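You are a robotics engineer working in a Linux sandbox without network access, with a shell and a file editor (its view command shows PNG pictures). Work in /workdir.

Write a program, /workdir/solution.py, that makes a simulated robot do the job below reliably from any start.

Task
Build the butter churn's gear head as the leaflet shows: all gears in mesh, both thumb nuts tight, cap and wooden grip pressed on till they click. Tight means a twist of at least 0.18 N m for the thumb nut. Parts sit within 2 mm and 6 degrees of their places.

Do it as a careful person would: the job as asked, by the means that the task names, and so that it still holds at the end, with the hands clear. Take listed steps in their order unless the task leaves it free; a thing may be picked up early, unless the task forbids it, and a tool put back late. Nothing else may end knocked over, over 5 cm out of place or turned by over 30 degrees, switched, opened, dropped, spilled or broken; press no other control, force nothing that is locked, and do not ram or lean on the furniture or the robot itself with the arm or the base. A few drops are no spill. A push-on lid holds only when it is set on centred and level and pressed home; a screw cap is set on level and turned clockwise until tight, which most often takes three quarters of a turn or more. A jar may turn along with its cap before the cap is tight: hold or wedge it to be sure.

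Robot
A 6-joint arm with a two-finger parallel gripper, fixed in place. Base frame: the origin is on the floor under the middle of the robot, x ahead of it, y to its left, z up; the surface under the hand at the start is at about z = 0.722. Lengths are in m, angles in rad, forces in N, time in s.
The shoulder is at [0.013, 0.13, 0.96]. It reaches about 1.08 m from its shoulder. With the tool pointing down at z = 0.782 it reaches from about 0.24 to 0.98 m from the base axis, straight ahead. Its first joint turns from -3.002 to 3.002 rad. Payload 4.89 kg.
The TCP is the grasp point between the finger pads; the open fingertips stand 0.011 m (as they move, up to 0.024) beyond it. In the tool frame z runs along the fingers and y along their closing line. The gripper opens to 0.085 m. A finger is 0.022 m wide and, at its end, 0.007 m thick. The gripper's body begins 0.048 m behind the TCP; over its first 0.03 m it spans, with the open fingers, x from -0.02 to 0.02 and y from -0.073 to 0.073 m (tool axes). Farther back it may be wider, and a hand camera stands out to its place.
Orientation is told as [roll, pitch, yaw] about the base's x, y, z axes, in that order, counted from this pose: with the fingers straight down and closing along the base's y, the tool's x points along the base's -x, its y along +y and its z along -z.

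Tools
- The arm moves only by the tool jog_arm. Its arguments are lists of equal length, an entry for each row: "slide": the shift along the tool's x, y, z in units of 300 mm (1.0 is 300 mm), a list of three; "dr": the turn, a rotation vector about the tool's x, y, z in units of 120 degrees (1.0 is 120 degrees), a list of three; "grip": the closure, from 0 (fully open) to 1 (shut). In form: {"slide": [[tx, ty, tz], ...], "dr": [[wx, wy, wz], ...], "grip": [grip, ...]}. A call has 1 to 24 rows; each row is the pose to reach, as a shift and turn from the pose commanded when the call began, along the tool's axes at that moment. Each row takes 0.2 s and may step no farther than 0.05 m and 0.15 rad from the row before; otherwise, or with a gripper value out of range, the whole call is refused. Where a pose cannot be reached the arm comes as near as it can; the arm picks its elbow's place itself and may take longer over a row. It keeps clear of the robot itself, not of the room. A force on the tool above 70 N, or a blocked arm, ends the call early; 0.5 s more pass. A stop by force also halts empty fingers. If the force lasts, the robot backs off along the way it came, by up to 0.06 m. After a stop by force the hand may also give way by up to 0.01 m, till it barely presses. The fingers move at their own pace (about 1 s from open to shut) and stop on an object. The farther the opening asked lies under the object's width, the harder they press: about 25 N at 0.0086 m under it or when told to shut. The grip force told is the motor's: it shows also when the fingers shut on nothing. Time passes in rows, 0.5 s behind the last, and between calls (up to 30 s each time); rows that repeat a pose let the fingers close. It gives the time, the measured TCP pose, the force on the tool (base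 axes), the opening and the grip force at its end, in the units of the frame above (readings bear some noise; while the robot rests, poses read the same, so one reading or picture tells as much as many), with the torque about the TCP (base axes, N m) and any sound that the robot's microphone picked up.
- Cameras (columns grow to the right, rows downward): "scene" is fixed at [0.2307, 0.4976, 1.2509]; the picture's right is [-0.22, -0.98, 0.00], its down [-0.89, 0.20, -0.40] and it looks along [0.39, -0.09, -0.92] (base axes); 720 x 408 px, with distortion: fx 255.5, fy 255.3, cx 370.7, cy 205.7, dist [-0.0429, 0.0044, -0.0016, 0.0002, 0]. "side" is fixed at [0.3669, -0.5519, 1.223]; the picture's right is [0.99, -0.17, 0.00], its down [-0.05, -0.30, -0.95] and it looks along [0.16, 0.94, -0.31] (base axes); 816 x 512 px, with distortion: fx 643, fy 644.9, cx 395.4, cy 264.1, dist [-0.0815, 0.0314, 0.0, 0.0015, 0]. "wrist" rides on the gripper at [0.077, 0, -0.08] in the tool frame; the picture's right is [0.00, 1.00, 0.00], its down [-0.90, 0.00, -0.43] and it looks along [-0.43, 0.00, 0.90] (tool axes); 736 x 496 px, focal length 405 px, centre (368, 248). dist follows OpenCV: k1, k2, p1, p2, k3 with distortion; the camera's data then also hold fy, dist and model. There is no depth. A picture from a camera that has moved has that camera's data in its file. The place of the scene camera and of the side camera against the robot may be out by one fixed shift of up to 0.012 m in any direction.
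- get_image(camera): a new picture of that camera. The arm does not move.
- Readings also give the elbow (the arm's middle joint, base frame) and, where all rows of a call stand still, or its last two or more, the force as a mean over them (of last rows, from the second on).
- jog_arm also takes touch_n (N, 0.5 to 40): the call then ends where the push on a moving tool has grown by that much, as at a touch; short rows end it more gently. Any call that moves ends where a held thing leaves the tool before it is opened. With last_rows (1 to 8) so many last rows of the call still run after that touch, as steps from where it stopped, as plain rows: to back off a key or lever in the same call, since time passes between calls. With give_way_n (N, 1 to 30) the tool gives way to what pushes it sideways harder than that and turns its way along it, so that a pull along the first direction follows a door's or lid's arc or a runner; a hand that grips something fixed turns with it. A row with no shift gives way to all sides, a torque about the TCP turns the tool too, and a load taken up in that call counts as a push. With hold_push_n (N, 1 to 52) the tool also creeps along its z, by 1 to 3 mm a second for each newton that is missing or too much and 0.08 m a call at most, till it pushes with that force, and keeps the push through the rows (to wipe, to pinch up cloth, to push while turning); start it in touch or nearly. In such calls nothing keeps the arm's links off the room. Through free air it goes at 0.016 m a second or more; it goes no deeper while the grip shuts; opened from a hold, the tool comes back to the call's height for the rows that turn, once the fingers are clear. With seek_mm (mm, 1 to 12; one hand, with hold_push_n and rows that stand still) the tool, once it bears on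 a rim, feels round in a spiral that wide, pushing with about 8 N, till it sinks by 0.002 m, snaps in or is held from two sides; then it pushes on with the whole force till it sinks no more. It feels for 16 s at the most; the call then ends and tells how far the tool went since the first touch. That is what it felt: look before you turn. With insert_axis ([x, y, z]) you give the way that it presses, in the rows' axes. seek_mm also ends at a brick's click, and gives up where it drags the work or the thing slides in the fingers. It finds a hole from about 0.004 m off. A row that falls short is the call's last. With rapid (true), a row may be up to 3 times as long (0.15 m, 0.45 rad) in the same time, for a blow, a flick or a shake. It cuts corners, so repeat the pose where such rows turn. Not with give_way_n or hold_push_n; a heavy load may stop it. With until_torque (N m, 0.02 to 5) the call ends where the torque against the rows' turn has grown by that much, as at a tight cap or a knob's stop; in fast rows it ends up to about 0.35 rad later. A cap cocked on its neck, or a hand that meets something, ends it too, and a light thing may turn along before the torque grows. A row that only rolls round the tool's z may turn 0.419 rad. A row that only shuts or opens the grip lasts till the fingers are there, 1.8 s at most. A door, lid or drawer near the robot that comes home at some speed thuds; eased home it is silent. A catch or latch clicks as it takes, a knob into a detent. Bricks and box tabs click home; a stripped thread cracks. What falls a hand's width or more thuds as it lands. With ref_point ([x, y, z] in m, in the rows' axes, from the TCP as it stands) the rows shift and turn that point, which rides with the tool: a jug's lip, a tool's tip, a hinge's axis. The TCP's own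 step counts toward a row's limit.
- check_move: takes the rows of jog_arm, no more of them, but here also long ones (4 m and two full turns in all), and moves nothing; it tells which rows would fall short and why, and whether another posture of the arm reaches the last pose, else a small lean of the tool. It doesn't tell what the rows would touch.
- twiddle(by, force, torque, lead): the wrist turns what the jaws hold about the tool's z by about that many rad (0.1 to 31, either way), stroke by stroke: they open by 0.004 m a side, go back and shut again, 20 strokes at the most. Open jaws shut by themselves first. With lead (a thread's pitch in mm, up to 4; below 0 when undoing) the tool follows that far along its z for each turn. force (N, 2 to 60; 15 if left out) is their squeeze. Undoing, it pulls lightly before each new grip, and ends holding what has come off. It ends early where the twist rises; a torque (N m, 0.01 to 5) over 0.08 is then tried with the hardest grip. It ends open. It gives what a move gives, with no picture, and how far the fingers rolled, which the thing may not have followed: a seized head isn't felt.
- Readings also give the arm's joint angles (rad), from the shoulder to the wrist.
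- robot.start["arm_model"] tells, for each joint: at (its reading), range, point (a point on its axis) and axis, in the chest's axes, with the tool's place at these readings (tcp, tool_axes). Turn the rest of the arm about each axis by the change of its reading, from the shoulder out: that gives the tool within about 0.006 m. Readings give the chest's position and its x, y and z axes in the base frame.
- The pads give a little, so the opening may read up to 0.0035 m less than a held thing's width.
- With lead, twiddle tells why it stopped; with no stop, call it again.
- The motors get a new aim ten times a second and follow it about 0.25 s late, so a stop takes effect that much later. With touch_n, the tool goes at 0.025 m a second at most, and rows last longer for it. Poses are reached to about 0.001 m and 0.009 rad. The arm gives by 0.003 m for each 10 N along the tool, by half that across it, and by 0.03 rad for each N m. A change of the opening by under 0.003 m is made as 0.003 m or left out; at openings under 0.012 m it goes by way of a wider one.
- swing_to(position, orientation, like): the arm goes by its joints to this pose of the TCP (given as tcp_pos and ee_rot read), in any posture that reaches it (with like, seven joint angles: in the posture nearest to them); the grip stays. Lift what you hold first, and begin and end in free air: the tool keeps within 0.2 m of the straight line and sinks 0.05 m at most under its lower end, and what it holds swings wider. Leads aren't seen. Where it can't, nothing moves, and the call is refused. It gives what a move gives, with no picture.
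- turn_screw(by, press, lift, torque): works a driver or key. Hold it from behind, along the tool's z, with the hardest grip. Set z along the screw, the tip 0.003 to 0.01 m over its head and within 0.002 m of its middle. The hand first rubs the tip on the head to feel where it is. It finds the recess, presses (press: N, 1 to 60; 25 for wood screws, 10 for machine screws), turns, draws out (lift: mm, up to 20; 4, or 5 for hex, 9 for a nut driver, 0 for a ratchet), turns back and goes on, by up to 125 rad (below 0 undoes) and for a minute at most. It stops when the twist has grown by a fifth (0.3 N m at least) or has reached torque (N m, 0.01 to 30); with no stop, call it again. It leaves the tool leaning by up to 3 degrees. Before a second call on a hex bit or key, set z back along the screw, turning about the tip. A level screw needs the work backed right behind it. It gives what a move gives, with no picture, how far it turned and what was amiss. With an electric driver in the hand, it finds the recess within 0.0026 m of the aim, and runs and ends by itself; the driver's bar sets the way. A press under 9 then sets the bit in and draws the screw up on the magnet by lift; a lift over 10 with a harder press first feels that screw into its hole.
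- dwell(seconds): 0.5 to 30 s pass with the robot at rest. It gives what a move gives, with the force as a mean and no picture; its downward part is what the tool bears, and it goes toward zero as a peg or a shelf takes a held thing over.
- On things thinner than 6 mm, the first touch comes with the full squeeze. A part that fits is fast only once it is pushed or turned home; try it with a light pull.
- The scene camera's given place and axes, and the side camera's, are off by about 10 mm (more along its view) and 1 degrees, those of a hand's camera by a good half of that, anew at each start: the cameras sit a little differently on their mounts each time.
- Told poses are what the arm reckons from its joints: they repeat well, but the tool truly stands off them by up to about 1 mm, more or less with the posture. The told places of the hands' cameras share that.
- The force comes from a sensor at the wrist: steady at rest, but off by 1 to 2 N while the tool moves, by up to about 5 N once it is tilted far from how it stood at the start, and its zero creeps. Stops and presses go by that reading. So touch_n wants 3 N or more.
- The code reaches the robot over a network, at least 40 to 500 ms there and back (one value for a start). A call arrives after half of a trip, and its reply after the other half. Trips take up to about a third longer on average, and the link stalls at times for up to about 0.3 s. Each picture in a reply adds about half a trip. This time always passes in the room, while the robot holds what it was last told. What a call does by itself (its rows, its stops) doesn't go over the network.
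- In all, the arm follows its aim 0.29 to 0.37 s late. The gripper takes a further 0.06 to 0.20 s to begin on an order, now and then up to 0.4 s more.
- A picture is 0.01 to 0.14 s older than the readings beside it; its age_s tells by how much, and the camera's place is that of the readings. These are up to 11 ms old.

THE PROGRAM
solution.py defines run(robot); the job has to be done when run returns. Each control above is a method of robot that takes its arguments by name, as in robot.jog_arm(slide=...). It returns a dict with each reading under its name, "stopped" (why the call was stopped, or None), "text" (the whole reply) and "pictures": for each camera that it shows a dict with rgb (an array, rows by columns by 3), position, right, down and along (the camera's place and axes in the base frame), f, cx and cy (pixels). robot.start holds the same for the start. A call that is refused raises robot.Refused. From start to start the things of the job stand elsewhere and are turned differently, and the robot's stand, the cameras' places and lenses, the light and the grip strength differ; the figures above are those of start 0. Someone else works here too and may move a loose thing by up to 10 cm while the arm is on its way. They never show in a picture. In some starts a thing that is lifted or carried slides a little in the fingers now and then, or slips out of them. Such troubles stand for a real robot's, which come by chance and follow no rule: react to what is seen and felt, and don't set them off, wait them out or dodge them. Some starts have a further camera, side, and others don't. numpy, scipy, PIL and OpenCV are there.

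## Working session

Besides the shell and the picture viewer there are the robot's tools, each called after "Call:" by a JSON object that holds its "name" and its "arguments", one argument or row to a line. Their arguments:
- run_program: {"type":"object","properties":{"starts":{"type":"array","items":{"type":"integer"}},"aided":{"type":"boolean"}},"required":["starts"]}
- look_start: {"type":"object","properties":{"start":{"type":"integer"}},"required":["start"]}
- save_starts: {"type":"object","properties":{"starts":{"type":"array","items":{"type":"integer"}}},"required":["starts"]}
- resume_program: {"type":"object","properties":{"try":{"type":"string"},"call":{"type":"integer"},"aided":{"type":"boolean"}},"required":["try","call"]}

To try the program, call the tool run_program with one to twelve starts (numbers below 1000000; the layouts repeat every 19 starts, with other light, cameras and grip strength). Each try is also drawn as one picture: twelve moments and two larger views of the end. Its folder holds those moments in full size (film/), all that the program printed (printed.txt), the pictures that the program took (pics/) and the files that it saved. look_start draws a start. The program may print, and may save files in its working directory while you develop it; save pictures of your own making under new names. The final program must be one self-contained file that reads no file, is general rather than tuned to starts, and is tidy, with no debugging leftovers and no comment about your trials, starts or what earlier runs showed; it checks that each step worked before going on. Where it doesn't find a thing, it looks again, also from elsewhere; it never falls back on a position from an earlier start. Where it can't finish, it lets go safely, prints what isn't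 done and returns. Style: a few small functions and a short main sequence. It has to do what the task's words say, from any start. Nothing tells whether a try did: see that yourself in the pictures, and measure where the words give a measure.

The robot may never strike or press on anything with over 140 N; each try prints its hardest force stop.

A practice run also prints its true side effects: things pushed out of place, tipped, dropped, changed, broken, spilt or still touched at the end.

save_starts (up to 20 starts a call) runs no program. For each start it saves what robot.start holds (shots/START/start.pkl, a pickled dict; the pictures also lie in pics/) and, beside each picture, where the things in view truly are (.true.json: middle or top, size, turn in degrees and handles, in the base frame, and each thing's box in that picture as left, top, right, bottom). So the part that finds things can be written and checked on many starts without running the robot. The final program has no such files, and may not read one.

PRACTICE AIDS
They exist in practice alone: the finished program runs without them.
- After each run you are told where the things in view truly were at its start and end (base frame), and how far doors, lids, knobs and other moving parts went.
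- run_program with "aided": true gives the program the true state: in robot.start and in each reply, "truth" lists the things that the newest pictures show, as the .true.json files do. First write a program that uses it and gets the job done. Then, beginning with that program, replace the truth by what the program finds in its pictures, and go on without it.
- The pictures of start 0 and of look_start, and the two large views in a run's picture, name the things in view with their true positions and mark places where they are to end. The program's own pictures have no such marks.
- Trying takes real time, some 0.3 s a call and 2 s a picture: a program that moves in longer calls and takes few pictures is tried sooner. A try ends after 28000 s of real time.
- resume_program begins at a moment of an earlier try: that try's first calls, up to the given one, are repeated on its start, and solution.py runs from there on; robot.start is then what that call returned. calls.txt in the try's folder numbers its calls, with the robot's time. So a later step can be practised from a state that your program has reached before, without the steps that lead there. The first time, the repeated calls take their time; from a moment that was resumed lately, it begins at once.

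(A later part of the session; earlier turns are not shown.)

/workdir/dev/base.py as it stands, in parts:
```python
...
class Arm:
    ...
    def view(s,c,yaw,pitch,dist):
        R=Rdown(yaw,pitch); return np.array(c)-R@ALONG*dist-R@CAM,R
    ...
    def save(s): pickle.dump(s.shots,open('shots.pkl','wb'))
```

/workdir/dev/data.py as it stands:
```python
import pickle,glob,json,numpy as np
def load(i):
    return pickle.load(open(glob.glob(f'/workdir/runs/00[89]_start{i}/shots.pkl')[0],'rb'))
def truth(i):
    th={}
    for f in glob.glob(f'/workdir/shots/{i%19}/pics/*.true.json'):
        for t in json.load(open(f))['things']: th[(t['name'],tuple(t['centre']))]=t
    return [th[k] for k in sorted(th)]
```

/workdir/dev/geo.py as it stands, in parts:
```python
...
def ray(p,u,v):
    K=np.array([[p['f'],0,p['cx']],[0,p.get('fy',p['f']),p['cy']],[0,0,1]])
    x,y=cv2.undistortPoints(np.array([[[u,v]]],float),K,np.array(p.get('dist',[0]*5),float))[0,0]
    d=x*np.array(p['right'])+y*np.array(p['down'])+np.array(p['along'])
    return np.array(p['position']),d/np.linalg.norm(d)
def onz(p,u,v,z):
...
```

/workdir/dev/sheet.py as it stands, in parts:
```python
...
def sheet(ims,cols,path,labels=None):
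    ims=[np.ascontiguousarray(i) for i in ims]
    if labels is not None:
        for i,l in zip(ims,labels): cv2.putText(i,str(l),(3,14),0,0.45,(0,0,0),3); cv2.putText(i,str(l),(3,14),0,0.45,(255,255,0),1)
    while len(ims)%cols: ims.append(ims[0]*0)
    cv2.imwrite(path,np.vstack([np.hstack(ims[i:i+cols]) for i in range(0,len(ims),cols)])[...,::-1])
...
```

View /workdir/pics/t.png

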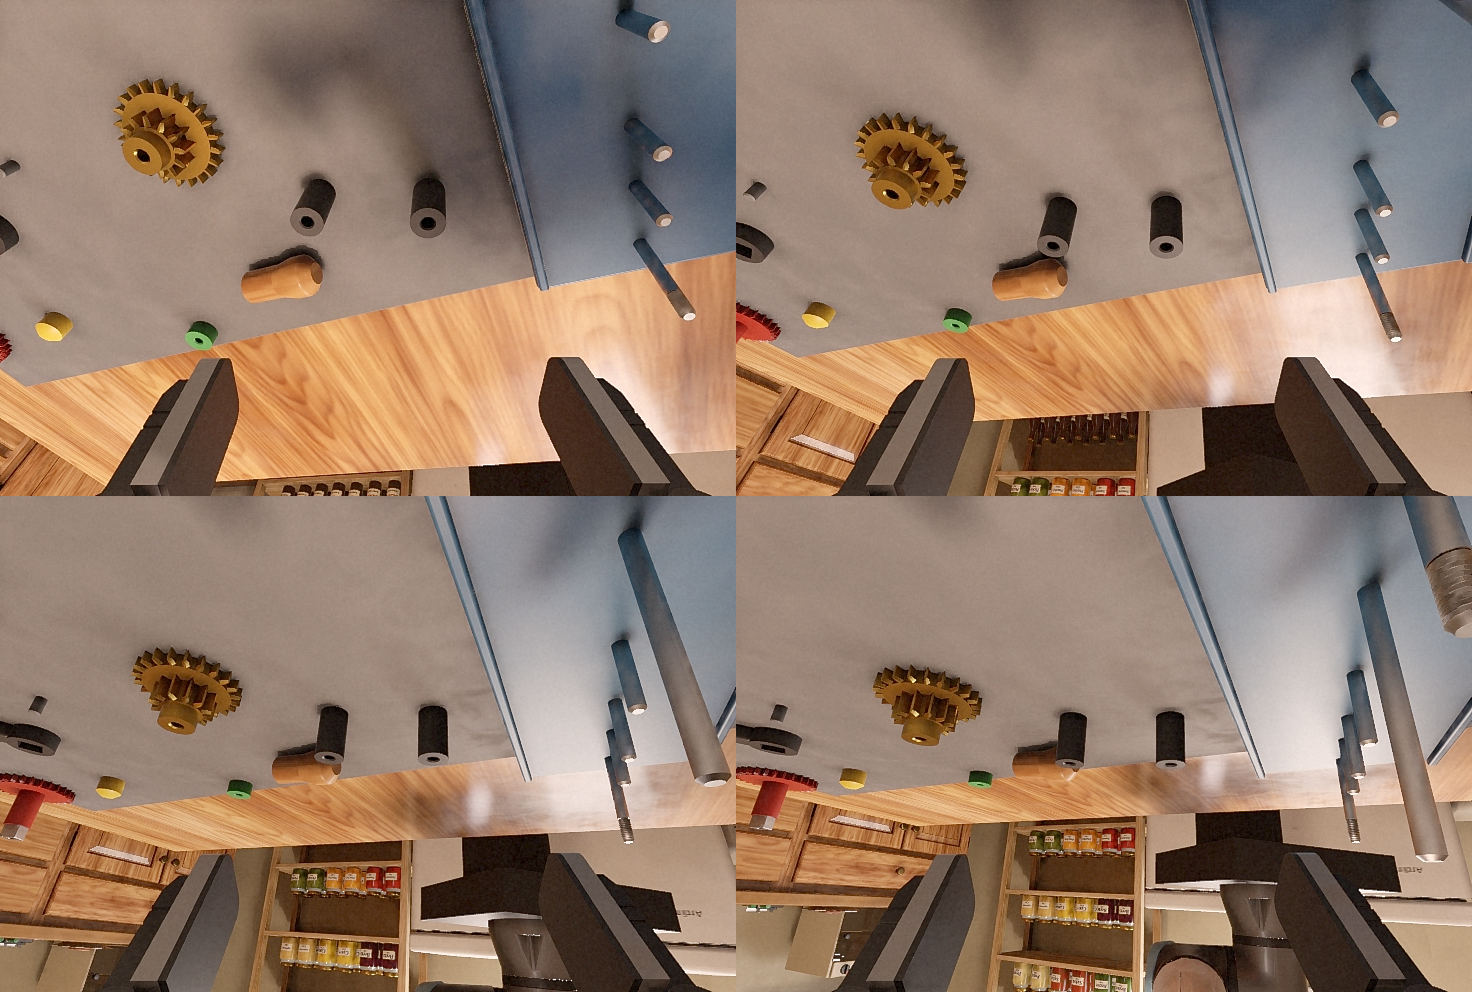

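```bash
cd /workdir && cat > dev/vis.py <<'E'
import numpy as np, cv2
from scipy.spatial.transform import Rotation
X,Y,Z=np.eye(3)
def unit(v): return v/np.linalg.norm(v,axis=-1,keepdims=True)
def frame(p=(0,0,0),R=np.eye(3)):
    T=np.eye(4); T[:3,:3]=R; T[:3,3]=p; return T
def turn(w): return Rotation.from_rotvec(w).as_matrix()
def inv(T): return frame(-T[:3,:3].T@T[:3,3],T[:3,:3].T)
def apply(T,P): return P@T[:3,:3].T+T[:3,3]
def nudge(T,d): return T@frame(d[:3],turn(d[3:]))
def between(A,B):
    D=inv(A)@B; return np.r_[D[:3,3],Rotation.from_matrix(D[:3,:3]).as_rotvec()]

class Shape:
    def __init__(s,gap=2.0):
        s.cones,s.boxes,s.gap=[],[],gap
        s.sides=[]; s.P,s.T=np.zeros((0,3)),np.zeros((0,3))
    def line(s,a,b,n=None):
        a,b=np.array(a,float),np.array(b,float); n=n or max(2,int(round(np.linalg.norm(b-a)/s.gap)))
        k=(np.arange(n)[:,None]+.5)/n
        s.P=np.vstack([s.P,a+(b-a)*k]); s.T=np.vstack([s.T,np.tile(unit(b-a),(n,1))]); return s
    def ring(s,z,r,x=0,n=None):
        n=n or max(14,int(round(2*np.pi*r/s.gap)))
        a=np.arange(n)*2*np.pi/n
        s.P=np.vstack([s.P,np.c_[x+r*np.cos(a),r*np.sin(a),a*0+z]]); s.T=np.vstack([s.T,np.c_[-np.sin(a),np.cos(a),a*0]]); return s
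    def lathe(s,*zr,x=0,edges=True,n=None,m=None):
        for (z0,r0),(z1,r1) in zip(zr,zr[1:]):
            s.cones.append((x,z0,r0,z1,r1))
            if edges: s.sides.append((x,z0,r0,z1,r1,m or max(1,int(round((z1-z0)/s.gap)))))
        if edges is True:
            for z,r in zr: s.ring(z,r,x,n)
        return s
    def box(s,x0,x1,y0,y1,z0,z1,edges=True,n=(None,)*3):
        s.boxes.append(((x0,y0,z0),(x1,y1,z1)))
        if edges:
            for y in (y0,y1):
                for z in (z0,z1): s.line((x0,y,z),(x1,y,z),n[0])
            for x in (x0,x1):
                for z in (z0,z1): s.line((x,y0,z),(x,y1,z),n[1])
                for y in (y0,y1): s.line((x,y,z0),(x,y,z1),n[2])
        return s
    def edges(s,eye):
        P,T=[s.P],[s.T]
        for x,z0,r0,z1,r1,n in s.sides:
            k=(r1-r0)/(z1-z0); dx,dy=eye[0]-x,eye[1]
            c=(r0+k*(eye[2]-z0))/np.hypot(dx,dy)
            t=(np.arange(n)+.5)/n; r=r0+(r1-r0)*t
            for sign in (-1,1):
                a=np.arctan2(dy,dx)+sign*np.arccos(np.clip(c,-1,1))
                rr=r if abs(c)<1 else r*0
                P.append(np.c_[x+rr*np.cos(a),rr*np.sin(a),z0+(z1-z0)*t]); T.append(np.tile(unit(np.array([k*np.cos(a),k*np.sin(a),1])),(n,1)))
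        return np.vstack(P),np.vstack(T)
    def inside(s,Q,m=0.):
        hit=np.zeros(Q.shape[:-1],bool); x,y,z=Q[...,0],Q[...,1],Q[...,2]
        for cx,z0,r0,z1,r1 in s.cones:
            hit|=(z>z0-max(m,0))&(z<z1+max(m,0))&(np.hypot(x-cx,y)<r0+(r1-r0)*np.clip((z-z0)/(z1-z0),0,1)+m)
        for lo,hi in s.boxes:
            hit|=(x>lo[0]-m)&(x<hi[0]+m)&(y>lo[1]-m)&(y<hi[1]+m)&(z>lo[2]-m)&(z<hi[2]+m)
        return hit
STEPS=np.r_[0.5,1,2,3.5,np.arange(5,110,2.5)]
def hidden(shape,P,eye,m=-0.05):
    return shape.inside(P[:,None]+unit(eye-P)[:,None]*STEPS[:,None],m).any(1)

def tip_depth(w): return 11+np.sqrt(57.15**2-(w/2-5)**2)-43.1
def hand_mask(view,w,grow=6):
    m=np.zeros(view.rgb.shape[:2],np.uint8); e=tip_depth(w); T=inv(view.cam)@view.tool
    for sg in (-1,1):
        h=w/2
        for x,y0,y1,z0,z1 in [(11,h,h+7.5,e-38,e),(8,h,h+15,e-38,e-5),(14,h,h+17,e-52,e-33),(17,0 if w<20 else h-2,max(h+25,58),-50,e-45)]:
            C=np.array([[a,sg*b,c] for a in(-x,x) for b in(y0,y1) for c in(z0,z1)],float)
            cv2.fillConvexPoly(m,cv2.convexHull(view.pixels(apply(T,C)).round().astype(np.int32)),1)
    return cv2.dilate(m,np.ones((2*grow+1,)*2,np.uint8))>0

class View:
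    fix=np.eye(4)
    def __init__(s,pic,tool,width):
        s.rgb,s.f,s.c,s.tool,s.width=pic['rgb'],pic['f'],np.array([pic['cx'],pic['cy']]),tool,width
        U,_,V=np.linalg.svd(np.c_[pic['right'],pic['down'],pic['along']])
        s.told=frame(1000*np.array(pic['position']),U@V)
        r,g,b=np.moveaxis(s.rgb.astype(np.float32),2,0)
        s.img=cv2.GaussianBlur(np.dstack([(r+g+b)/3,(r-g)*.8,((r+g)/2-b)*.8]),(0,0),0.7)
        s.mask=hand_mask(s,width)
    @property
    def cam(s): return s.told@View.fix
    def pixels(s,C): return C[...,:2]/np.maximum(C[...,2:],1)*s.f+s.c
    def project(s,P): return s.pixels(apply(inv(s.cam),P))
    def free(s,uv,border=3):
        h,w=s.mask.shape; u,v=uv[...,0],uv[...,1]
        return (u>border)&(u<w-1-border)&(v>border)&(v<h-1-border)&~s.mask[np.clip(v,0,h-1).astype(int),np.clip(u,0,w-1).astype(int)]
    def sample(s,uv):
        uv=uv.astype(np.float32); return cv2.remap(s.img,uv[...,0],uv[...,1],cv2.INTER_LINEAR,borderMode=cv2.BORDER_REPLICATE)
    def outline(s,shape,T,masked=True,others=()):
        """visible edge points (object frame), index"""
        M=inv(s.cam)@T; eye=inv(M)[:3,3]
        P,D=shape.edges(eye); C=apply(M,P); uv=s.pixels(C)
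        t=s.pixels(C+.05*D@M[:3,:3].T)-uv; L=np.linalg.norm(t,axis=1)
        ok=(L>0.25*.05*s.f/np.abs(C[:,2]))&(C[:,2]>20)
        if masked: ok&=s.free(uv)
        i=np.flatnonzero(ok); i=i[~hidden(shape,P[i],eye)]
        for o,To in others:
            K=inv(To)@T; i=i[~hidden(o,apply(K,P[i]),apply(K,eye),1.)]
        t=t[i]/L[i,None]
        return i,P[i],uv[i],np.c_[-t[:,1],t[:,0]]
    def search(s,uv,n,reach):
        k=np.arange(-np.ceil(reach)-1.5,np.ceil(reach)+1.6,.5); t=np.c_[n[:,1],-n[:,0]]
        Q=uv[:,None]+n[:,None]*k[:,None]
        I=sum(s.sample(Q+t[:,None]*a) for a in (-1.2,0,1.2))/3
        G=np.linalg.norm(I[:,2:]-I[:,:-2],axis=2); k=k[1:-1]
        peak=(G[:,1:-1]>=G[:,:-2])&(G[:,1:-1]>G[:,2:])
        S=G[:,1:-1]/(I[:,2:-2,0]+30); S=S/(S+.05)
        j=np.argmax(S*peak*np.exp(-.5*(k[1:-1]/reach)**2),1); r=np.arange(len(j))
        a,b,c=G[r,j],G[r,j+1],G[r,j+2]
        return k[j+1]+.25*np.clip((a-c)/(a-2*b+c-1e-6),-1,1),S[r,j]*peak[r,j]

def rows(view,T,P,n):
    """d(offset along n)/d(object nudge), d/d(camera nudge)"""
    M=inv(view.cam)@T; C=apply(M,P)
    g=np.c_[n,-(n*C[:,:2]).sum(1)/C[:,2]]*view.f/C[:,2:]
    h=g@M[:3,:3]
    return np.c_[h,np.cross(P,h)],-np.c_[g,np.cross(C,g)]

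def fit(shape,T0,views,sigma,reaches=(6,4,3,2,1.5,1.5),others=(),camera=None,T=None):
    T=T0 if T is None else T; W=1/np.r_[sigma,camera if camera is not None else [1e-6]*6]**2
    for reach in reaches:
        J,e,w=[],[],[]
        for v in views:
            _,P,uv,n=v.outline(shape,T,others=others)
            if len(P):
                d,st=v.search(uv,n,reach); J.append(np.hstack(rows(v,T,P,n))); e.append(d); w.append(st**2)
        if not J: return T,0.
        J,e,w=np.vstack(J),np.concatenate(e),np.concatenate(w)
        x0=np.r_[between(T0,T),between(np.eye(4),View.fix) if camera is not None else np.zeros(6)]; x=np.zeros(12)
        for _ in range(4):
            k=w/(1+((e-J@x)/(.3*reach))**2)**2
            x=np.linalg.solve(J.T@(J*k[:,None])+np.diag(W),J.T@(k*e)-W*x0)
        T=nudge(T,x[:6])
        if camera is not None: View.fix=nudge(View.fix,x[6:])
    return T,float(np.mean(np.sqrt(w)*np.exp(-.5*((e-J@x)/.8)**2)))
E
cat > dev/dv.py <<'E'
import sys,pickle; sys.path.insert(0,'/workdir/dev')
from vis import *
from data import *; from sheet import *
def mkview(s): return View(s,frame(1000*s['tcp'],s['R']),1000*s['width'])
def tpose(t,h=None):
    R=turn(Z*np.radians(t['yaw'])); c=1000*np.array(t['centre']); return frame(c-Z*(h or t['size'][2]*1000)/2,R)
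def draw(v,items,scale=2,box=None,g=0.7,mask=False,flip=False):
    im=gam(v.rgb,g).copy()
    if mask: im[v.mask]=im[v.mask]*0.7+np.array([0,0,70])
    x0,y0,x1,y1=box or (0,0,736,496)
    M=np.array([[scale,0,-x0*scale],[0,scale,-y0*scale]],float)
    im=cv2.warpAffine(im,M,(int((x1-x0)*scale),int((y1-y0)*scale)),flags=cv2.INTER_CUBIC)
    for it in items:
        sh,T=it[:2]
        _,P,uv,n=v.outline(sh,T,masked=len(it)<3)
        for u in uv: cv2.circle(im,tuple(((u-[x0,y0])*scale*16).round().astype(int)),16,(0,255,0) if len(it)<3 else it[2],-1,cv2.LINE_AA,4)
    return im[::-1,::-1].copy() if flip else im
def drawat(v,items,c,rmm,size=300,**k):
    u=v.project(np.array(c)); z=apply(inv(v.cam),np.array(c))[2]; r=rmm*v.f/z
    return cv2.resize(draw(v,items,size/(2*r),(u[0]-r,u[1]-r,u[0]+r,u[1]+r),**k),(size,size))
from scipy.optimize import least_squares
def measure(make,p0,T0,views,sig,psig=None,camera=None,reaches=(4,3,2,1.5,1.5),masked=True):
    """joint fit of dims (dict), pose(s), camera. T0: pose or function(view)"""
    keys=list(p0); p=np.array([p0[k] for k in keys],float); pin=p.copy(); T=T0; fix0=View.fix.copy()
    ps=np.array([(psig or {}).get(k,2.) for k in keys]); cs=np.array(camera if camera is not None else [1e-6]*6)
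    x=np.zeros(12+len(p))
    for reach in reaches:
        sh=make(**dict(zip(keys,pin+x[12:]))); T=nudge(T0,x[:6]); View.fix=nudge(fix0,x[6:12]); obs=[]
        for v in views:
            i,P,uv,n=v.outline(sh,T,masked=masked)
            if len(i): d,st=v.search(uv,n,reach); obs.append((v,i,uv+n*d[:,None],n,st))
        def res(x,raw=False):
            sh=make(**dict(zip(keys,pin+x[12:]))); T=nudge(T0,x[:6]); View.fix=nudge(fix0,x[6:12]); r=[]
            for v,i,m,n,st in obs:
                M=inv(v.cam)@T; P,_=sh.edges(inv(M)[:3,3]); e=((v.pixels(apply(M,P[i]))-m)*n).sum(1); c=.3*reach
                r.append(e if raw else st*c*e/np.sqrt(c*c+e*e))
            return r if raw else np.concatenate(r+[.3*x/np.r_[sig,cs,ps]])
        x=least_squares(res,x,x_scale=np.r_[sig,cs,ps],max_nfev=12,diff_step=None).x
    r=res(x,True); print('median resid',np.round([np.median(abs(e)) for e in r],2))
    return dict(zip(keys,(pin+x[12:]).round(2).tolist())),nudge(T0,x[:6])
E
cat > /tmp/v.py <<'E'
from dv import *
S=pickle.load(open(f'runs/007_start9/shots.pkl','rb'))
V=[mkview(s) for s in S if s['name']=='case']
t=[t for t in truth(9) if t['name']=='gear case'][0]; print(t)
def case(L=125,W=52,H=18,rw=4,rh=4,x1=-105,x2=-53,x3=0,x4=42.5,x5=72.5,x6=105,h1=68,h2=100,h3=46,h4=46,r=3):
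    s=Shape(4).box(-L,L,-W,W,0,H,n=(40,20,4)).box(-L,L,W-rw,W,H,H+rh,n=(40,1,1)).box(-L,L,-W,-W+rw,H,H+rh,n=(40,1,1))
    for x,h in [(x1,h1),(x2,h2),(x3,h3),(x4,h4),(x5,h4),(x6,h1)]: s.lathe((H,r),(h-1,r),(h,r-1),x=x,n=12,m=6)
    return s
T=tpose(t)
T1,sc=fit(case(),T,V,[3,3,.5,.01,.01,.03],reaches=(10,8,6,4,3,2),camera=[4,4,4,.01,.01,.01]); print(sc,between(T,T1),between(np.eye(4),View.fix))
sheet([draw(V[i],[(case(),T1)],1,mask=True) for i in (0,3,6,11)],2,'pics/t.png')
E
PYTHONPATH=dev python /tmp/v.py
```

```text
Traceback (most recent call last):
  File "/tmp/v.py", line 1, in <module>
    from dv import *
  File "/workdir/dev/dv.py", line 2, in <module>
    from vis import *
  File "/workdir/dev/vis.py", line 1, in <module>
    import numpy as np, cv2
ModuleNotFoundError: No module named 'cv2'
```

View /workdir/pics/t.png

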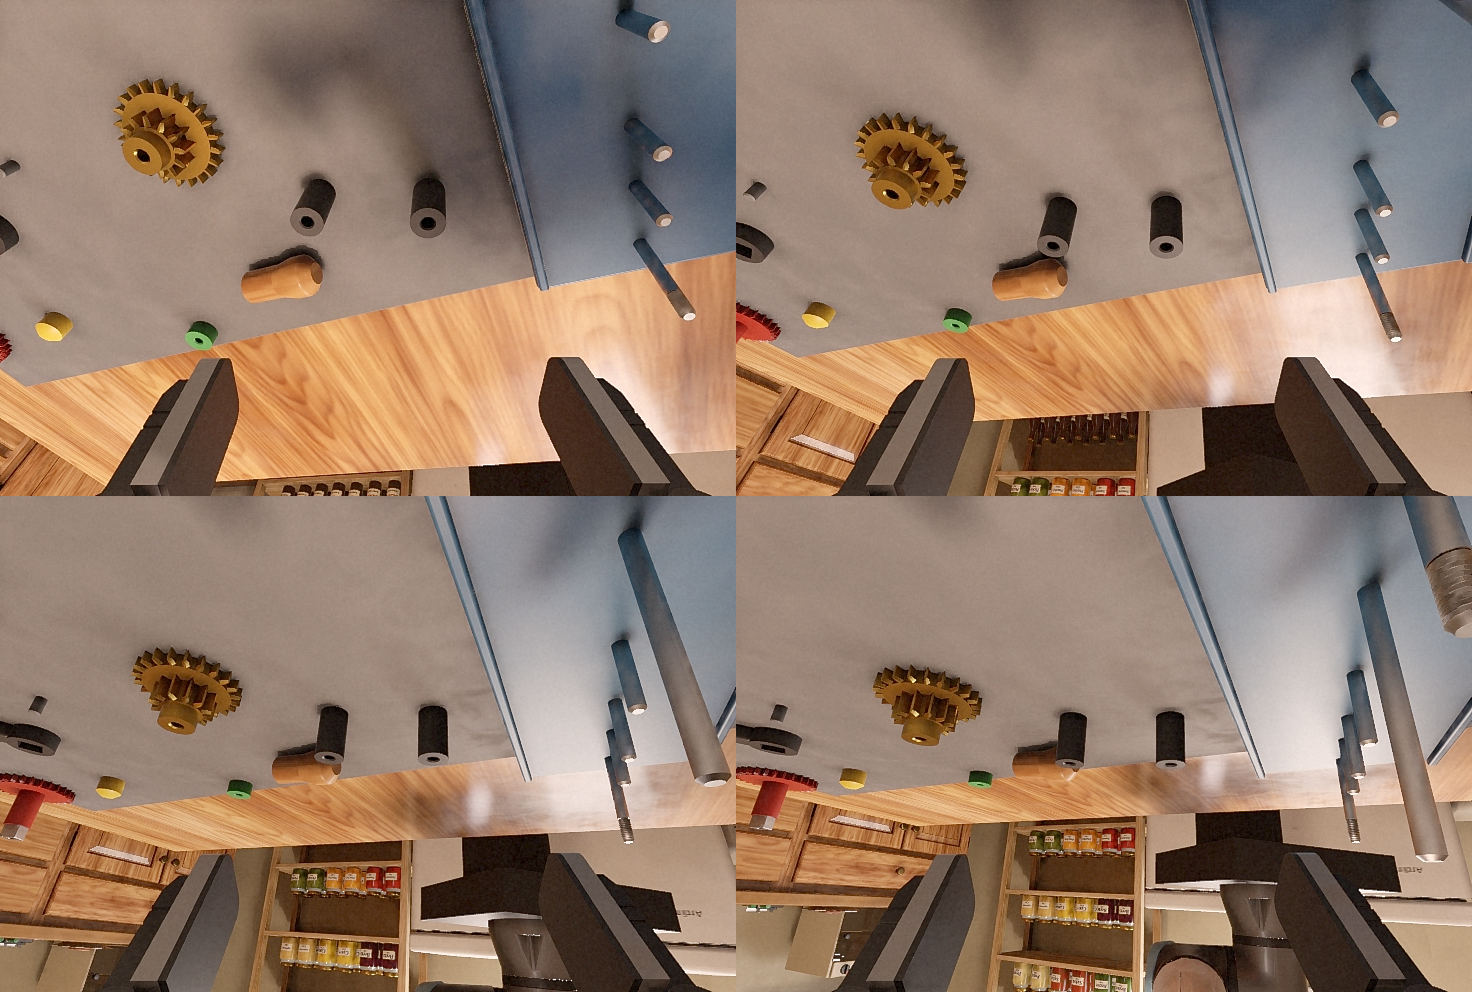

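```bash
cd /workdir && echo $PYTHONPATH && cat > py <<'E'
#!/bin/bash
export PYTHONPATH=/workdir/dev:$PYTHONPATH OMP_NUM_THREADS=1 OPENBLAS_NUM_THREADS=1
cd /workdir && exec python "$@"
E
chmod +x py && time ./py /tmp/v.py
```

```text
{'name': 'gear case', 'centre': [0.605, 0.439, 0.781], 'size': [0.25, 0.104, 0.1], 'yaw': -45.0, 'tilt': 0, 'foot_top_z': [0.731, 0.83], 'box': [179, 187, 310, 290]}
0.32577836093434825 [ 0.12132109 -0.67546882  0.16443914 -0.00092751  0.00247333  0.0176874 ] [-2.99486095  2.3343952   2.53396366  0.01261911  0.00586763 -0.01734658]
real	0m1.401s
user	0m1.243s
sys	0m0.107s
```

View /workdir/pics/t.png

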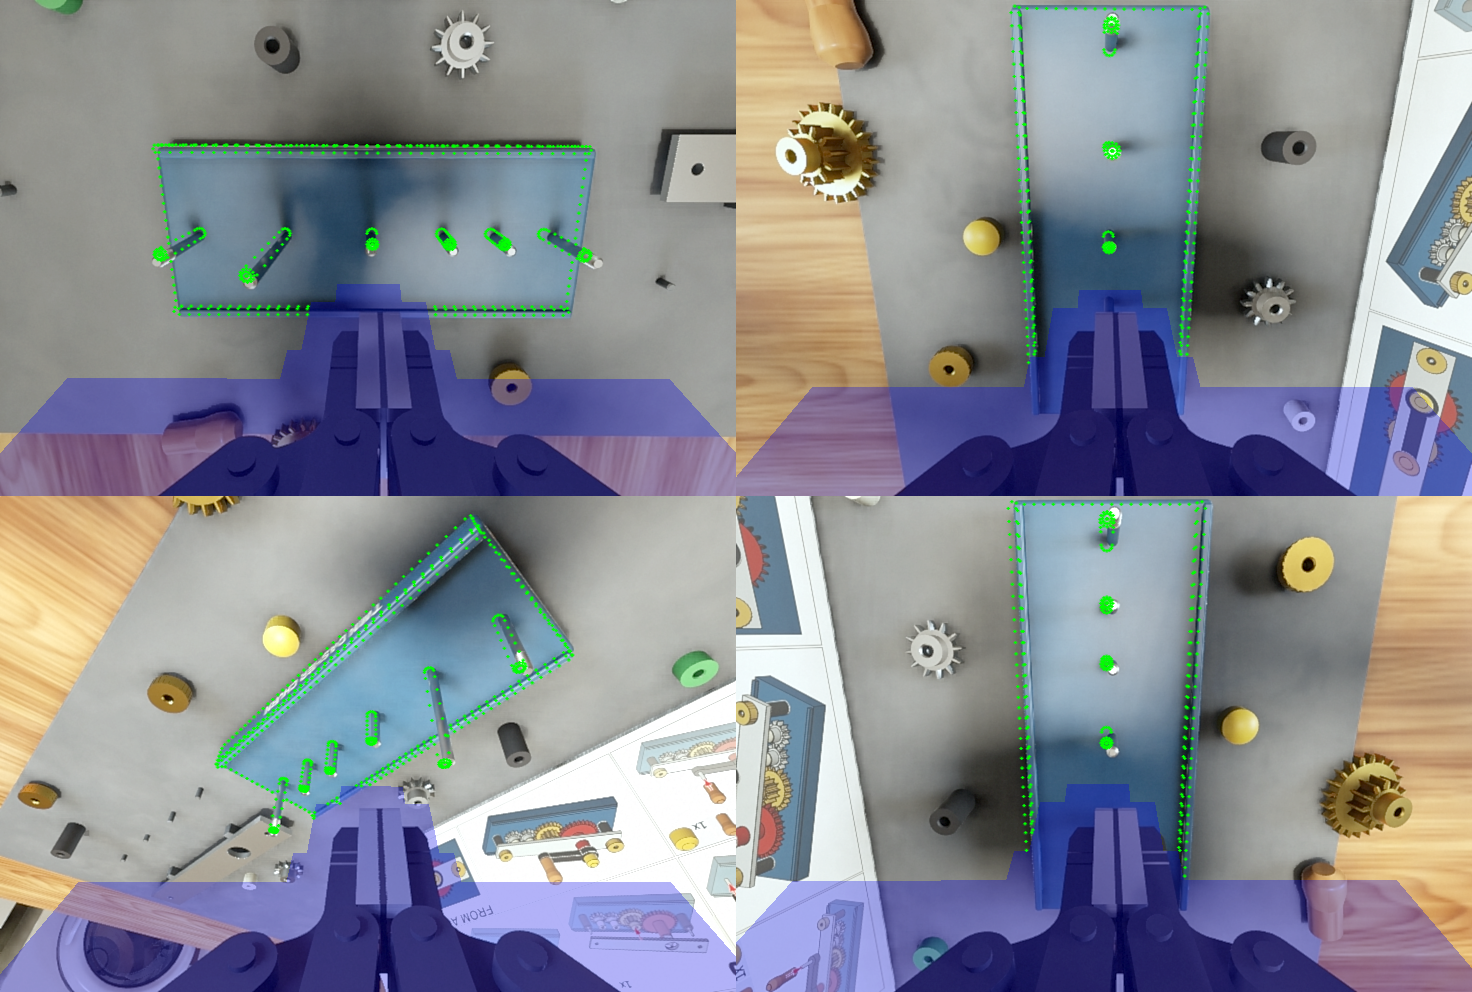

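```bash
cd /workdir && cat > dev/ba.py <<'E'
from dv import *
def ba(V,fitf=False,verbose=True):
    sift=cv2.SIFT_create(1500); F=[]
    for v in V:
        k,d=sift.detectAndCompute(cv2.cvtColor(v.rgb,cv2.COLOR_RGB2GRAY),(~v.mask).astype(np.uint8)); F.append((np.array([a.pt for a in k])-0.25,d))
    M=[]; bf=cv2.BFMatcher()
    for i in range(len(V)):
        for j in range(i):
            m=[(a.queryIdx,a.trainIdx) for a,b in bf.knnMatch(F[i][1],F[j][1],k=2) if a.distance<.7*b.distance]
            if len(m)>5: m=np.array(m); M.append((i,j,F[i][0][m[:,0]],F[j][0][m[:,1]]))
    def res(x,full=False):
        fix=nudge(np.eye(4),x[:6]); out=[];pts=[]
        for i,j,a,b in M:
            A,B=V[i].told@fix,V[j].told@fix; f=V[0].f*(1+x[6])
            da=unit(np.c_[(a-V[0].c)/f,np.ones(len(a))])@A[:3,:3].T; db=unit(np.c_[(b-V[0].c)/f,np.ones(len(a))])@B[:3,:3].T
            n=np.cross(da,db); t=B[:3,3]-A[:3,3]; nn=(n*n).sum(1)
            sa=(np.cross(t,db)*n).sum(1)/nn; sb=(np.cross(t,da)*n).sum(1)/nn
            out.append(n@t/np.sqrt(nn)/(abs(sa)+abs(sb))*f); pts.append(A[:3,3]+da*sa[:,None])
        return (np.concatenate(out),np.vstack(pts)) if full else np.concatenate(out)
    sg=np.array([5,5,5,.01,.01,.01,.01 if fitf else 1e-7]); x=np.zeros(7)
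    e,P=res(x,True); keep=(abs(e)<15)&(P[:,2]>700)&(P[:,2]<1020)
    for c in (3,1,.4):
        r=least_squares(lambda x:np.r_[res(x)[keep],.3*x/sg],x,x_scale=sg,loss='cauchy',f_scale=c); x=r.x
    e,P=res(x,True); g=keep&(abs(e)<1)
    if verbose: print('n',keep.sum(),g.sum(),'med',np.median(abs(e[keep])).round(2),'x',x[:3].round(2),np.degrees(x[3:6]).round(2),x[6].round(4))
    return x,P[g]
E
cat > /tmp/v.py <<'E'
from ba import *
S=pickle.load(open(f'runs/007_start9/shots.pkl','rb'))
V=[mkview(s) for s in S if s['name']=='case']
x,P=ba(V); x1,_=ba(V,True)
h,e=np.histogram(P[:,2],np.arange(716,740,1)); print(list(zip(e,h)))
View.fix=nudge(np.eye(4),x[:6]); print(inv(V[0].tool)@V[0].cam)
np.save('dev/fix007.npy',View.fix)
for i in range(0,19,3):
    V=[mkview(s) for s in load(i)]; x,P=ba(V); x1,_=ba(V,True); View.fix=nudge(np.eye(4),x[:6]); print((inv(V[0].tool)@V[0].cam)[:3,2:].T.round(3).ravel(),np.median(P[(P[:,2]<727),2])); View.fix=np.eye(4)
E
time ./py /tmp/v.py
```

```text
n 1317 981 med 0.2 x [-1.61 -2.11  6.48] [-0.21 -0.46  0.65] -0.0
n 1317 983 med 0.2 x [-1.61 -2.05  6.58] [-0.19 -0.46  0.66] -0.0011
[(np.int64(716), np.int64(0)), (np.int64(717), np.int64(1)), (np.int64(718), np.int64(0)), (np.int64(719), np.int64(1)), (np.int64(720), np.int64(1)), (np.int64(721), np.int64(0)), (np.int64(722), np.int64(2)), (np.int64(723), np.int64(1)), (np.int64(724), np.int64(2)), (np.int64(725), np.int64(4)), (np.int64(726), np.int64(2)), (np.int64(727), np.int64(1)), (np.int64(728), np.int64(2)), (np.int64(729), np.int64(1)), (np.int64(730), np.int64(5)), (np.int64(731), np.int64(3)), (np.int64(732), np.int64(4)), (np.int64(733), np.int64(11)), (np.int64(734), np.int64(8)), (np.int64(735), np.int64(7)), (np.int64(736), np.int64(4)), (np.int64(737), np.int64(7)), (np.int64(738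), np.int64(12))]
[[-1.36351315e-02 -9.00294371e-01 -4.35067958e-01  7.46177746e+01]
 [ 9.99904383e-01 -1.12742192e-02 -8.00728149e-03 -1.64080927e+00]
 [ 2.30385891e-03 -4.35135539e-01  9.00362013e-01 -7.35211366e+01]
 [ 0.00000000e+00  0.00000000e+00  0.00000000e+00  1.00000000e+00]]
n 253 154 med 0.55 x [-2.24  4.46 -4.36] [0.49 0.28 0.02] -0.0
n 253 158 med 0.51 x [-1.97  4.73 -3.6 ] [0.53 0.24 0.02] -0.0037
[-4.2200e-01  3.0000e-03  9.0700e-01  7.5444e+01 -3.5810e+00 -8.5955e+01] 721.1972988612347
n 723 591 med 0.19 x [-2.23 -0.98 -2.36] [-0.37 -0.1  -0.24] -0.0
n 723 592 med 0.19 x [-2.22 -0.78 -1.5 ] [-0.31 -0.1  -0.24] -0.0025
[-4.3700e-01 -2.0000e-03  9.0000e-01  8.0347e+01 -1.5180e+00 -8.1513e+01] 722.3372822879614
n 502 393 med 0.31 x [ 5.72  6.75 -0.06] [ 0.4   0.55 -0.14] -0.0
n 502 390 med 0.27 x [6.15 8.08 7.97] [ 0.88  0.48 -0.16] -0.0222
[-4.2300e-01  1.0000e-02  9.0600e-01  7.1736e+01  4.4030e+00 -8.2400e+01] 720.6881816366678
n 748 581 med 0.2 x [-2.5  -2.64  5.81] [-0.29 -0.26  0.36] -0.0
n 748 582 med 0.2 x [-2.49 -2.38  6.86] [-0.22 -0.26  0.36] -0.003
[-4.3400e-01 -3.0000e-03  9.0100e-01  7.8061e+01 -1.2570e+00 -7.3743e+01] 721.8233801307429
n 291 194 med 0.39 x [-2.24  3.55 -1.86] [-0.08  0.03  0.17] -0.0
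n 291 194 med 0.39 x [-2.24  3.56 -1.25] [-0.07  0.03  0.17] -0.002
[-4.3100e-01  1.0000e-03  9.0200e-01  7.2953e+01 -1.7360e+00 -8.3415e+01] 721.8995721614992
n 180 105 med 0.69 x [-2.55 -4.93  5.24] [-0.69  0.2  -0.03] -0.0
n 180 105 med 0.69 x [-2.54 -4.69  7.99] [-0.61  0.2  -0.03] -0.0075
[-4.4000e-01  4.0000e-03  8.9800e-01  7.9949e+01 -1.7690e+00 -7.3089e+01] 721.9556074335821
n 846 642 med 0.17 x [ 3.66 -0.14  0.44] [-0.56  0.17  0.3 ] -0.0
n 846 642 med 0.17 x [ 3.66 -0.14  0.46] [-0.56  0.17  0.3 ] -0.0001
[-4.3800e-01  3.0000e-03  8.9900e-01  7.7942e+01  2.6950e+00 -7.9518e+01] 722.2662707295342
real	0m46.584s
user	0m51.039s
sys	0m1.027s
```

```bash
cd /workdir && cat > /tmp/v.py <<'E'
from dv import *
View.fix=np.load('dev/fix007.npy')
S=pickle.load(open(f'runs/007_start9/shots.pkl','rb'))
V=[mkview(s) for s in S if s['name']=='case']
t=[t for t in truth(9) if t['name']=='gear case'][0]
T=tpose(t)
# rectify to plane y=0 of the case frame, and to plane x=-125 / x=125
def rect(v,o,a,b,W,H,k=5):
    u,w=np.meshgrid(np.arange(int(W*k))/k,np.arange(int(H*k))/k)
    uv=v.project(apply(T,np.array(o)+u[...,None]*a+w[...,None]*b)).astype(np.float32)
    im=gam(cv2.remap(v.rgb,uv[...,0],uv[...,1],cv2.INTER_CUBIC),.8)
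    for i in range(0,int(H),10): im[i*k,::4]=(255,0,0)
    for i in range(0,int(W),10): im[::4,i*k]=(255,0,0)
    return im
for i,v in enumerate(V): print(i,apply(inv(T),v.cam[:3,3]).round())
I=sorted(range(len(V)),key=lambda i:-abs(apply(inv(T),V[i].cam[:3,3])[1]))[:2]
sheet([rect(V[i],(-130,0,110),X,-Z,260,110) for i in I],1,'pics/t.png',I)
E
time ./py /tmp/v.py
```

```text
0 [ -1.  57. 255.]
1 [-43.  39. 255.]
2 [-135.  132.  232.]
3 [-59.  -4. 256.]
4 [-189.   -4.  233.]
5 [-41. -45. 255.]
6 [-133. -137.  233.]
7 [  1. -60. 255.]
8 [   1. -191.  233.]
9 [ 42. -43. 256.]
10 [ 134. -134.  234.]
11 [ 59.  -0. 255.]
12 [189.  -0. 233.]
13 [ 40.  41. 256.]
real	0m0.865s
user	0m0.636s
sys	0m0.221s
```

View /workdir/pics/t.png

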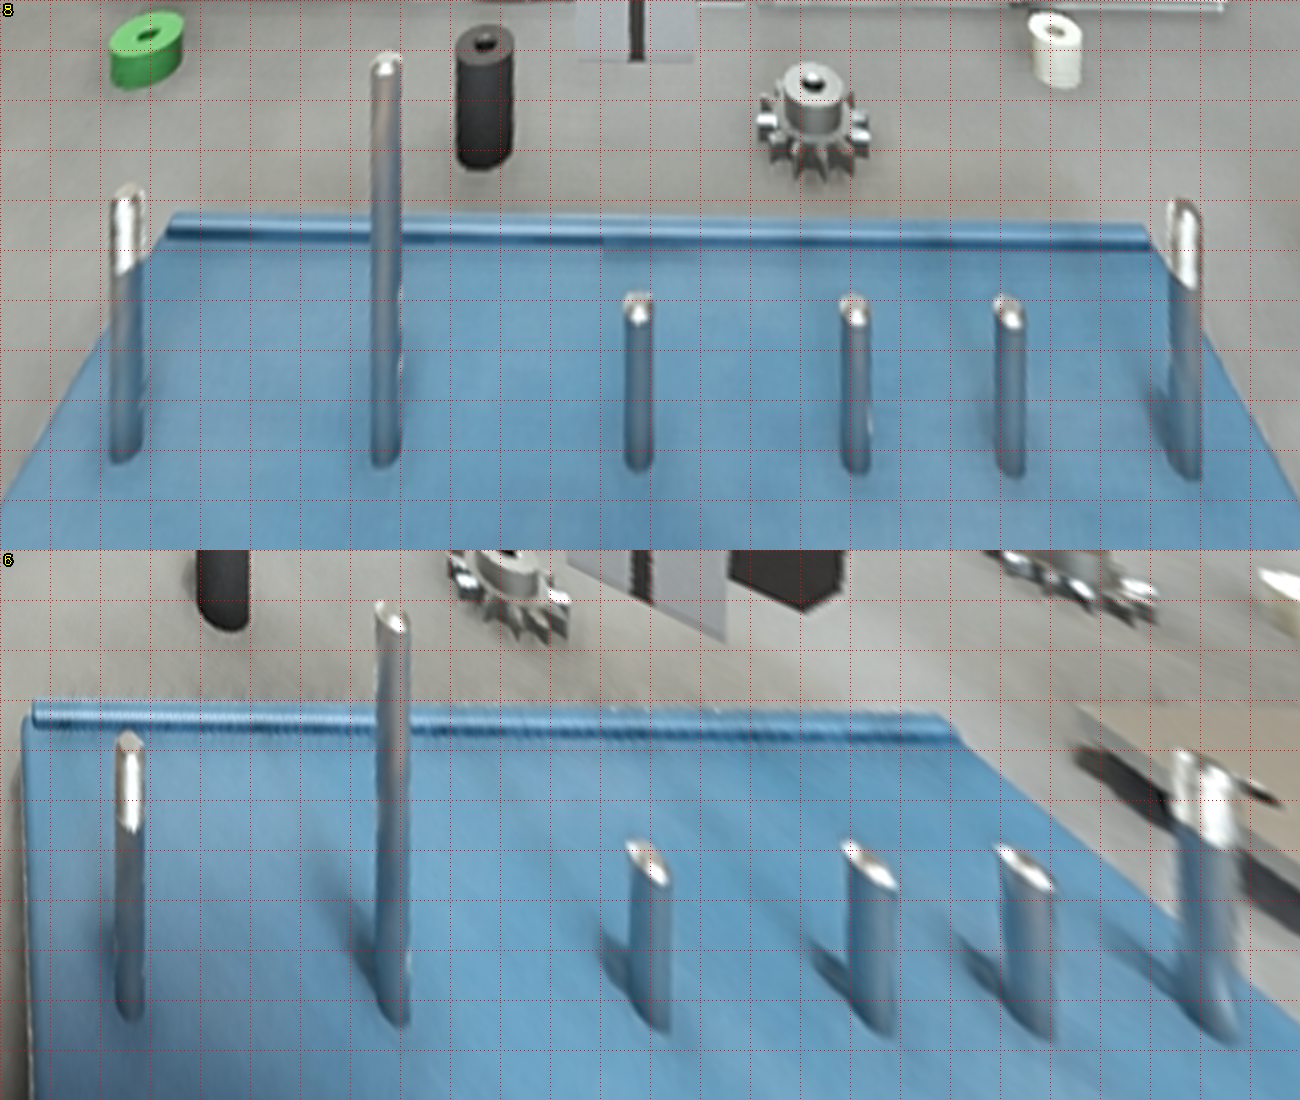

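```bash
cd /workdir && cat > /tmp/v.py <<'E'
from dv import *
View.fix=np.load('dev/fix007.npy')
S=pickle.load(open(f'runs/007_start9/shots.pkl','rb'))
V=[mkview(s) for s in S if s['name']=='case']
t=[t for t in truth(9) if t['name']=='gear case'][0]
T=nudge(tpose(t),np.array([0,0,0,0,0,-.012]))
def case(L,W,H,x1,x2,x3,x4,x5,x6,h1,h2,h3,r,W2,W3,H2):
    s=Shape(4).box(-L,L,-W,W,0,H,edges=False).box(-L,L,W3,W2,H,H2,edges=False).box(-L,L,-W2,-W3,H,H2,edges=False)
    for g in (-1,1):
        s.line((g*L,-W+6,H),(g*L,W-6,H),20).line((-L+3,g*W2,H2),(L-3,g*W2,H2),30).line((-L+3,g*W3,H),(L-3,g*W3,H),30).line((-L+3,g*W3,H2),(L-3,g*W3,H2),30).line((-L+3,g*W,0),(L-3,g*W,0),30)
    for x,h in [(x1,h1),(x2,h2),(x3,h3),(x4,h3),(x5,h3),(x6,h1)]: s.lathe((H,r),(h-1,r),x=x,n=12,m=10).lathe((h-1,r),(h,r-1),x=x,edges=False)
    return s
p=dict(L=125,W=52,H=20,x1=-104.5,x2=-53,x3=-2.3,x4=41.3,x5=72,x6=107,h1=70,h2=98,h3=49,r=3,W2=51,W3=47,H2=24)
for it in range(2):
    p,T=measure(case,p,T,V,[2,2,.3,.002,.002,.02],camera=[1,1,1,.003,.003,.003]); print(p,between(tpose(t),T).round(4),between(np.eye(4),View.fix).round(4))
sh=case(**p)
sheet([drawat(V[i],[(sh,T)],apply(T,np.array(c)),45,480) for i,c in [(8,(-90,-20,40)),(8,(90,-20,30)),(0,(90,20,30)),(4,(-100,20,40)),(12,(90,20,30)),(2,(-90,20,40))]],3,'pics/t.png')
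E
time ./py /tmp/v.py
```

```text
median resid [0.68 0.73 0.4  0.38 0.4  0.56 0.24 0.63 0.32 0.54 0.3  0.49 0.4  0.81]
{'L': 124.0, 'W': 50.4, 'H': 20.85, 'x1': -104.9, 'x2': -52.74, 'x3': -2.37, 'x4': 40.59, 'x5': 70.97, 'x6': 105.28, 'h1': 71.94, 'h2': 99.42, 'h3': 51.5, 'r': 2.91, 'W2': 51.05, 'W3': 47.99, 'H2': 20.83} [ 0.1972 -1.5014  0.513   0.0092 -0.002  -0.0077] [-2.5199e+00 -2.1342e+00  5.2415e+00 -4.5000e-03 -4.3000e-03  5.9000e-03]
median resid [0.35 0.32 0.37 0.47 0.61 0.29 0.28 0.46 0.33 0.27 0.34 0.62 0.49 0.45]
{'L': 123.38, 'W': 49.78, 'H': 21.71, 'x1': -104.7, 'x2': -52.8, 'x3': -2.49, 'x4': 40.35, 'x5': 70.66, 'x6': 104.87, 'h1': 71.95, 'h2': 99.25, 'h3': 51.99, 'r': 2.96, 'W2': 51.61, 'W3': 47.18, 'H2': 23.24} [ 2.8010e-01 -2.1213e+00  3.6640e-01 -1.9000e-03 -5.0000e-04 -5.6000e-03] [-2.6089e+00 -2.4758e+00  5.7501e+00 -6.5000e-03 -4.1000e-03  5.2000e-03]
real	0m23.889s
user	0m23.627s
sys	0m0.139s
```

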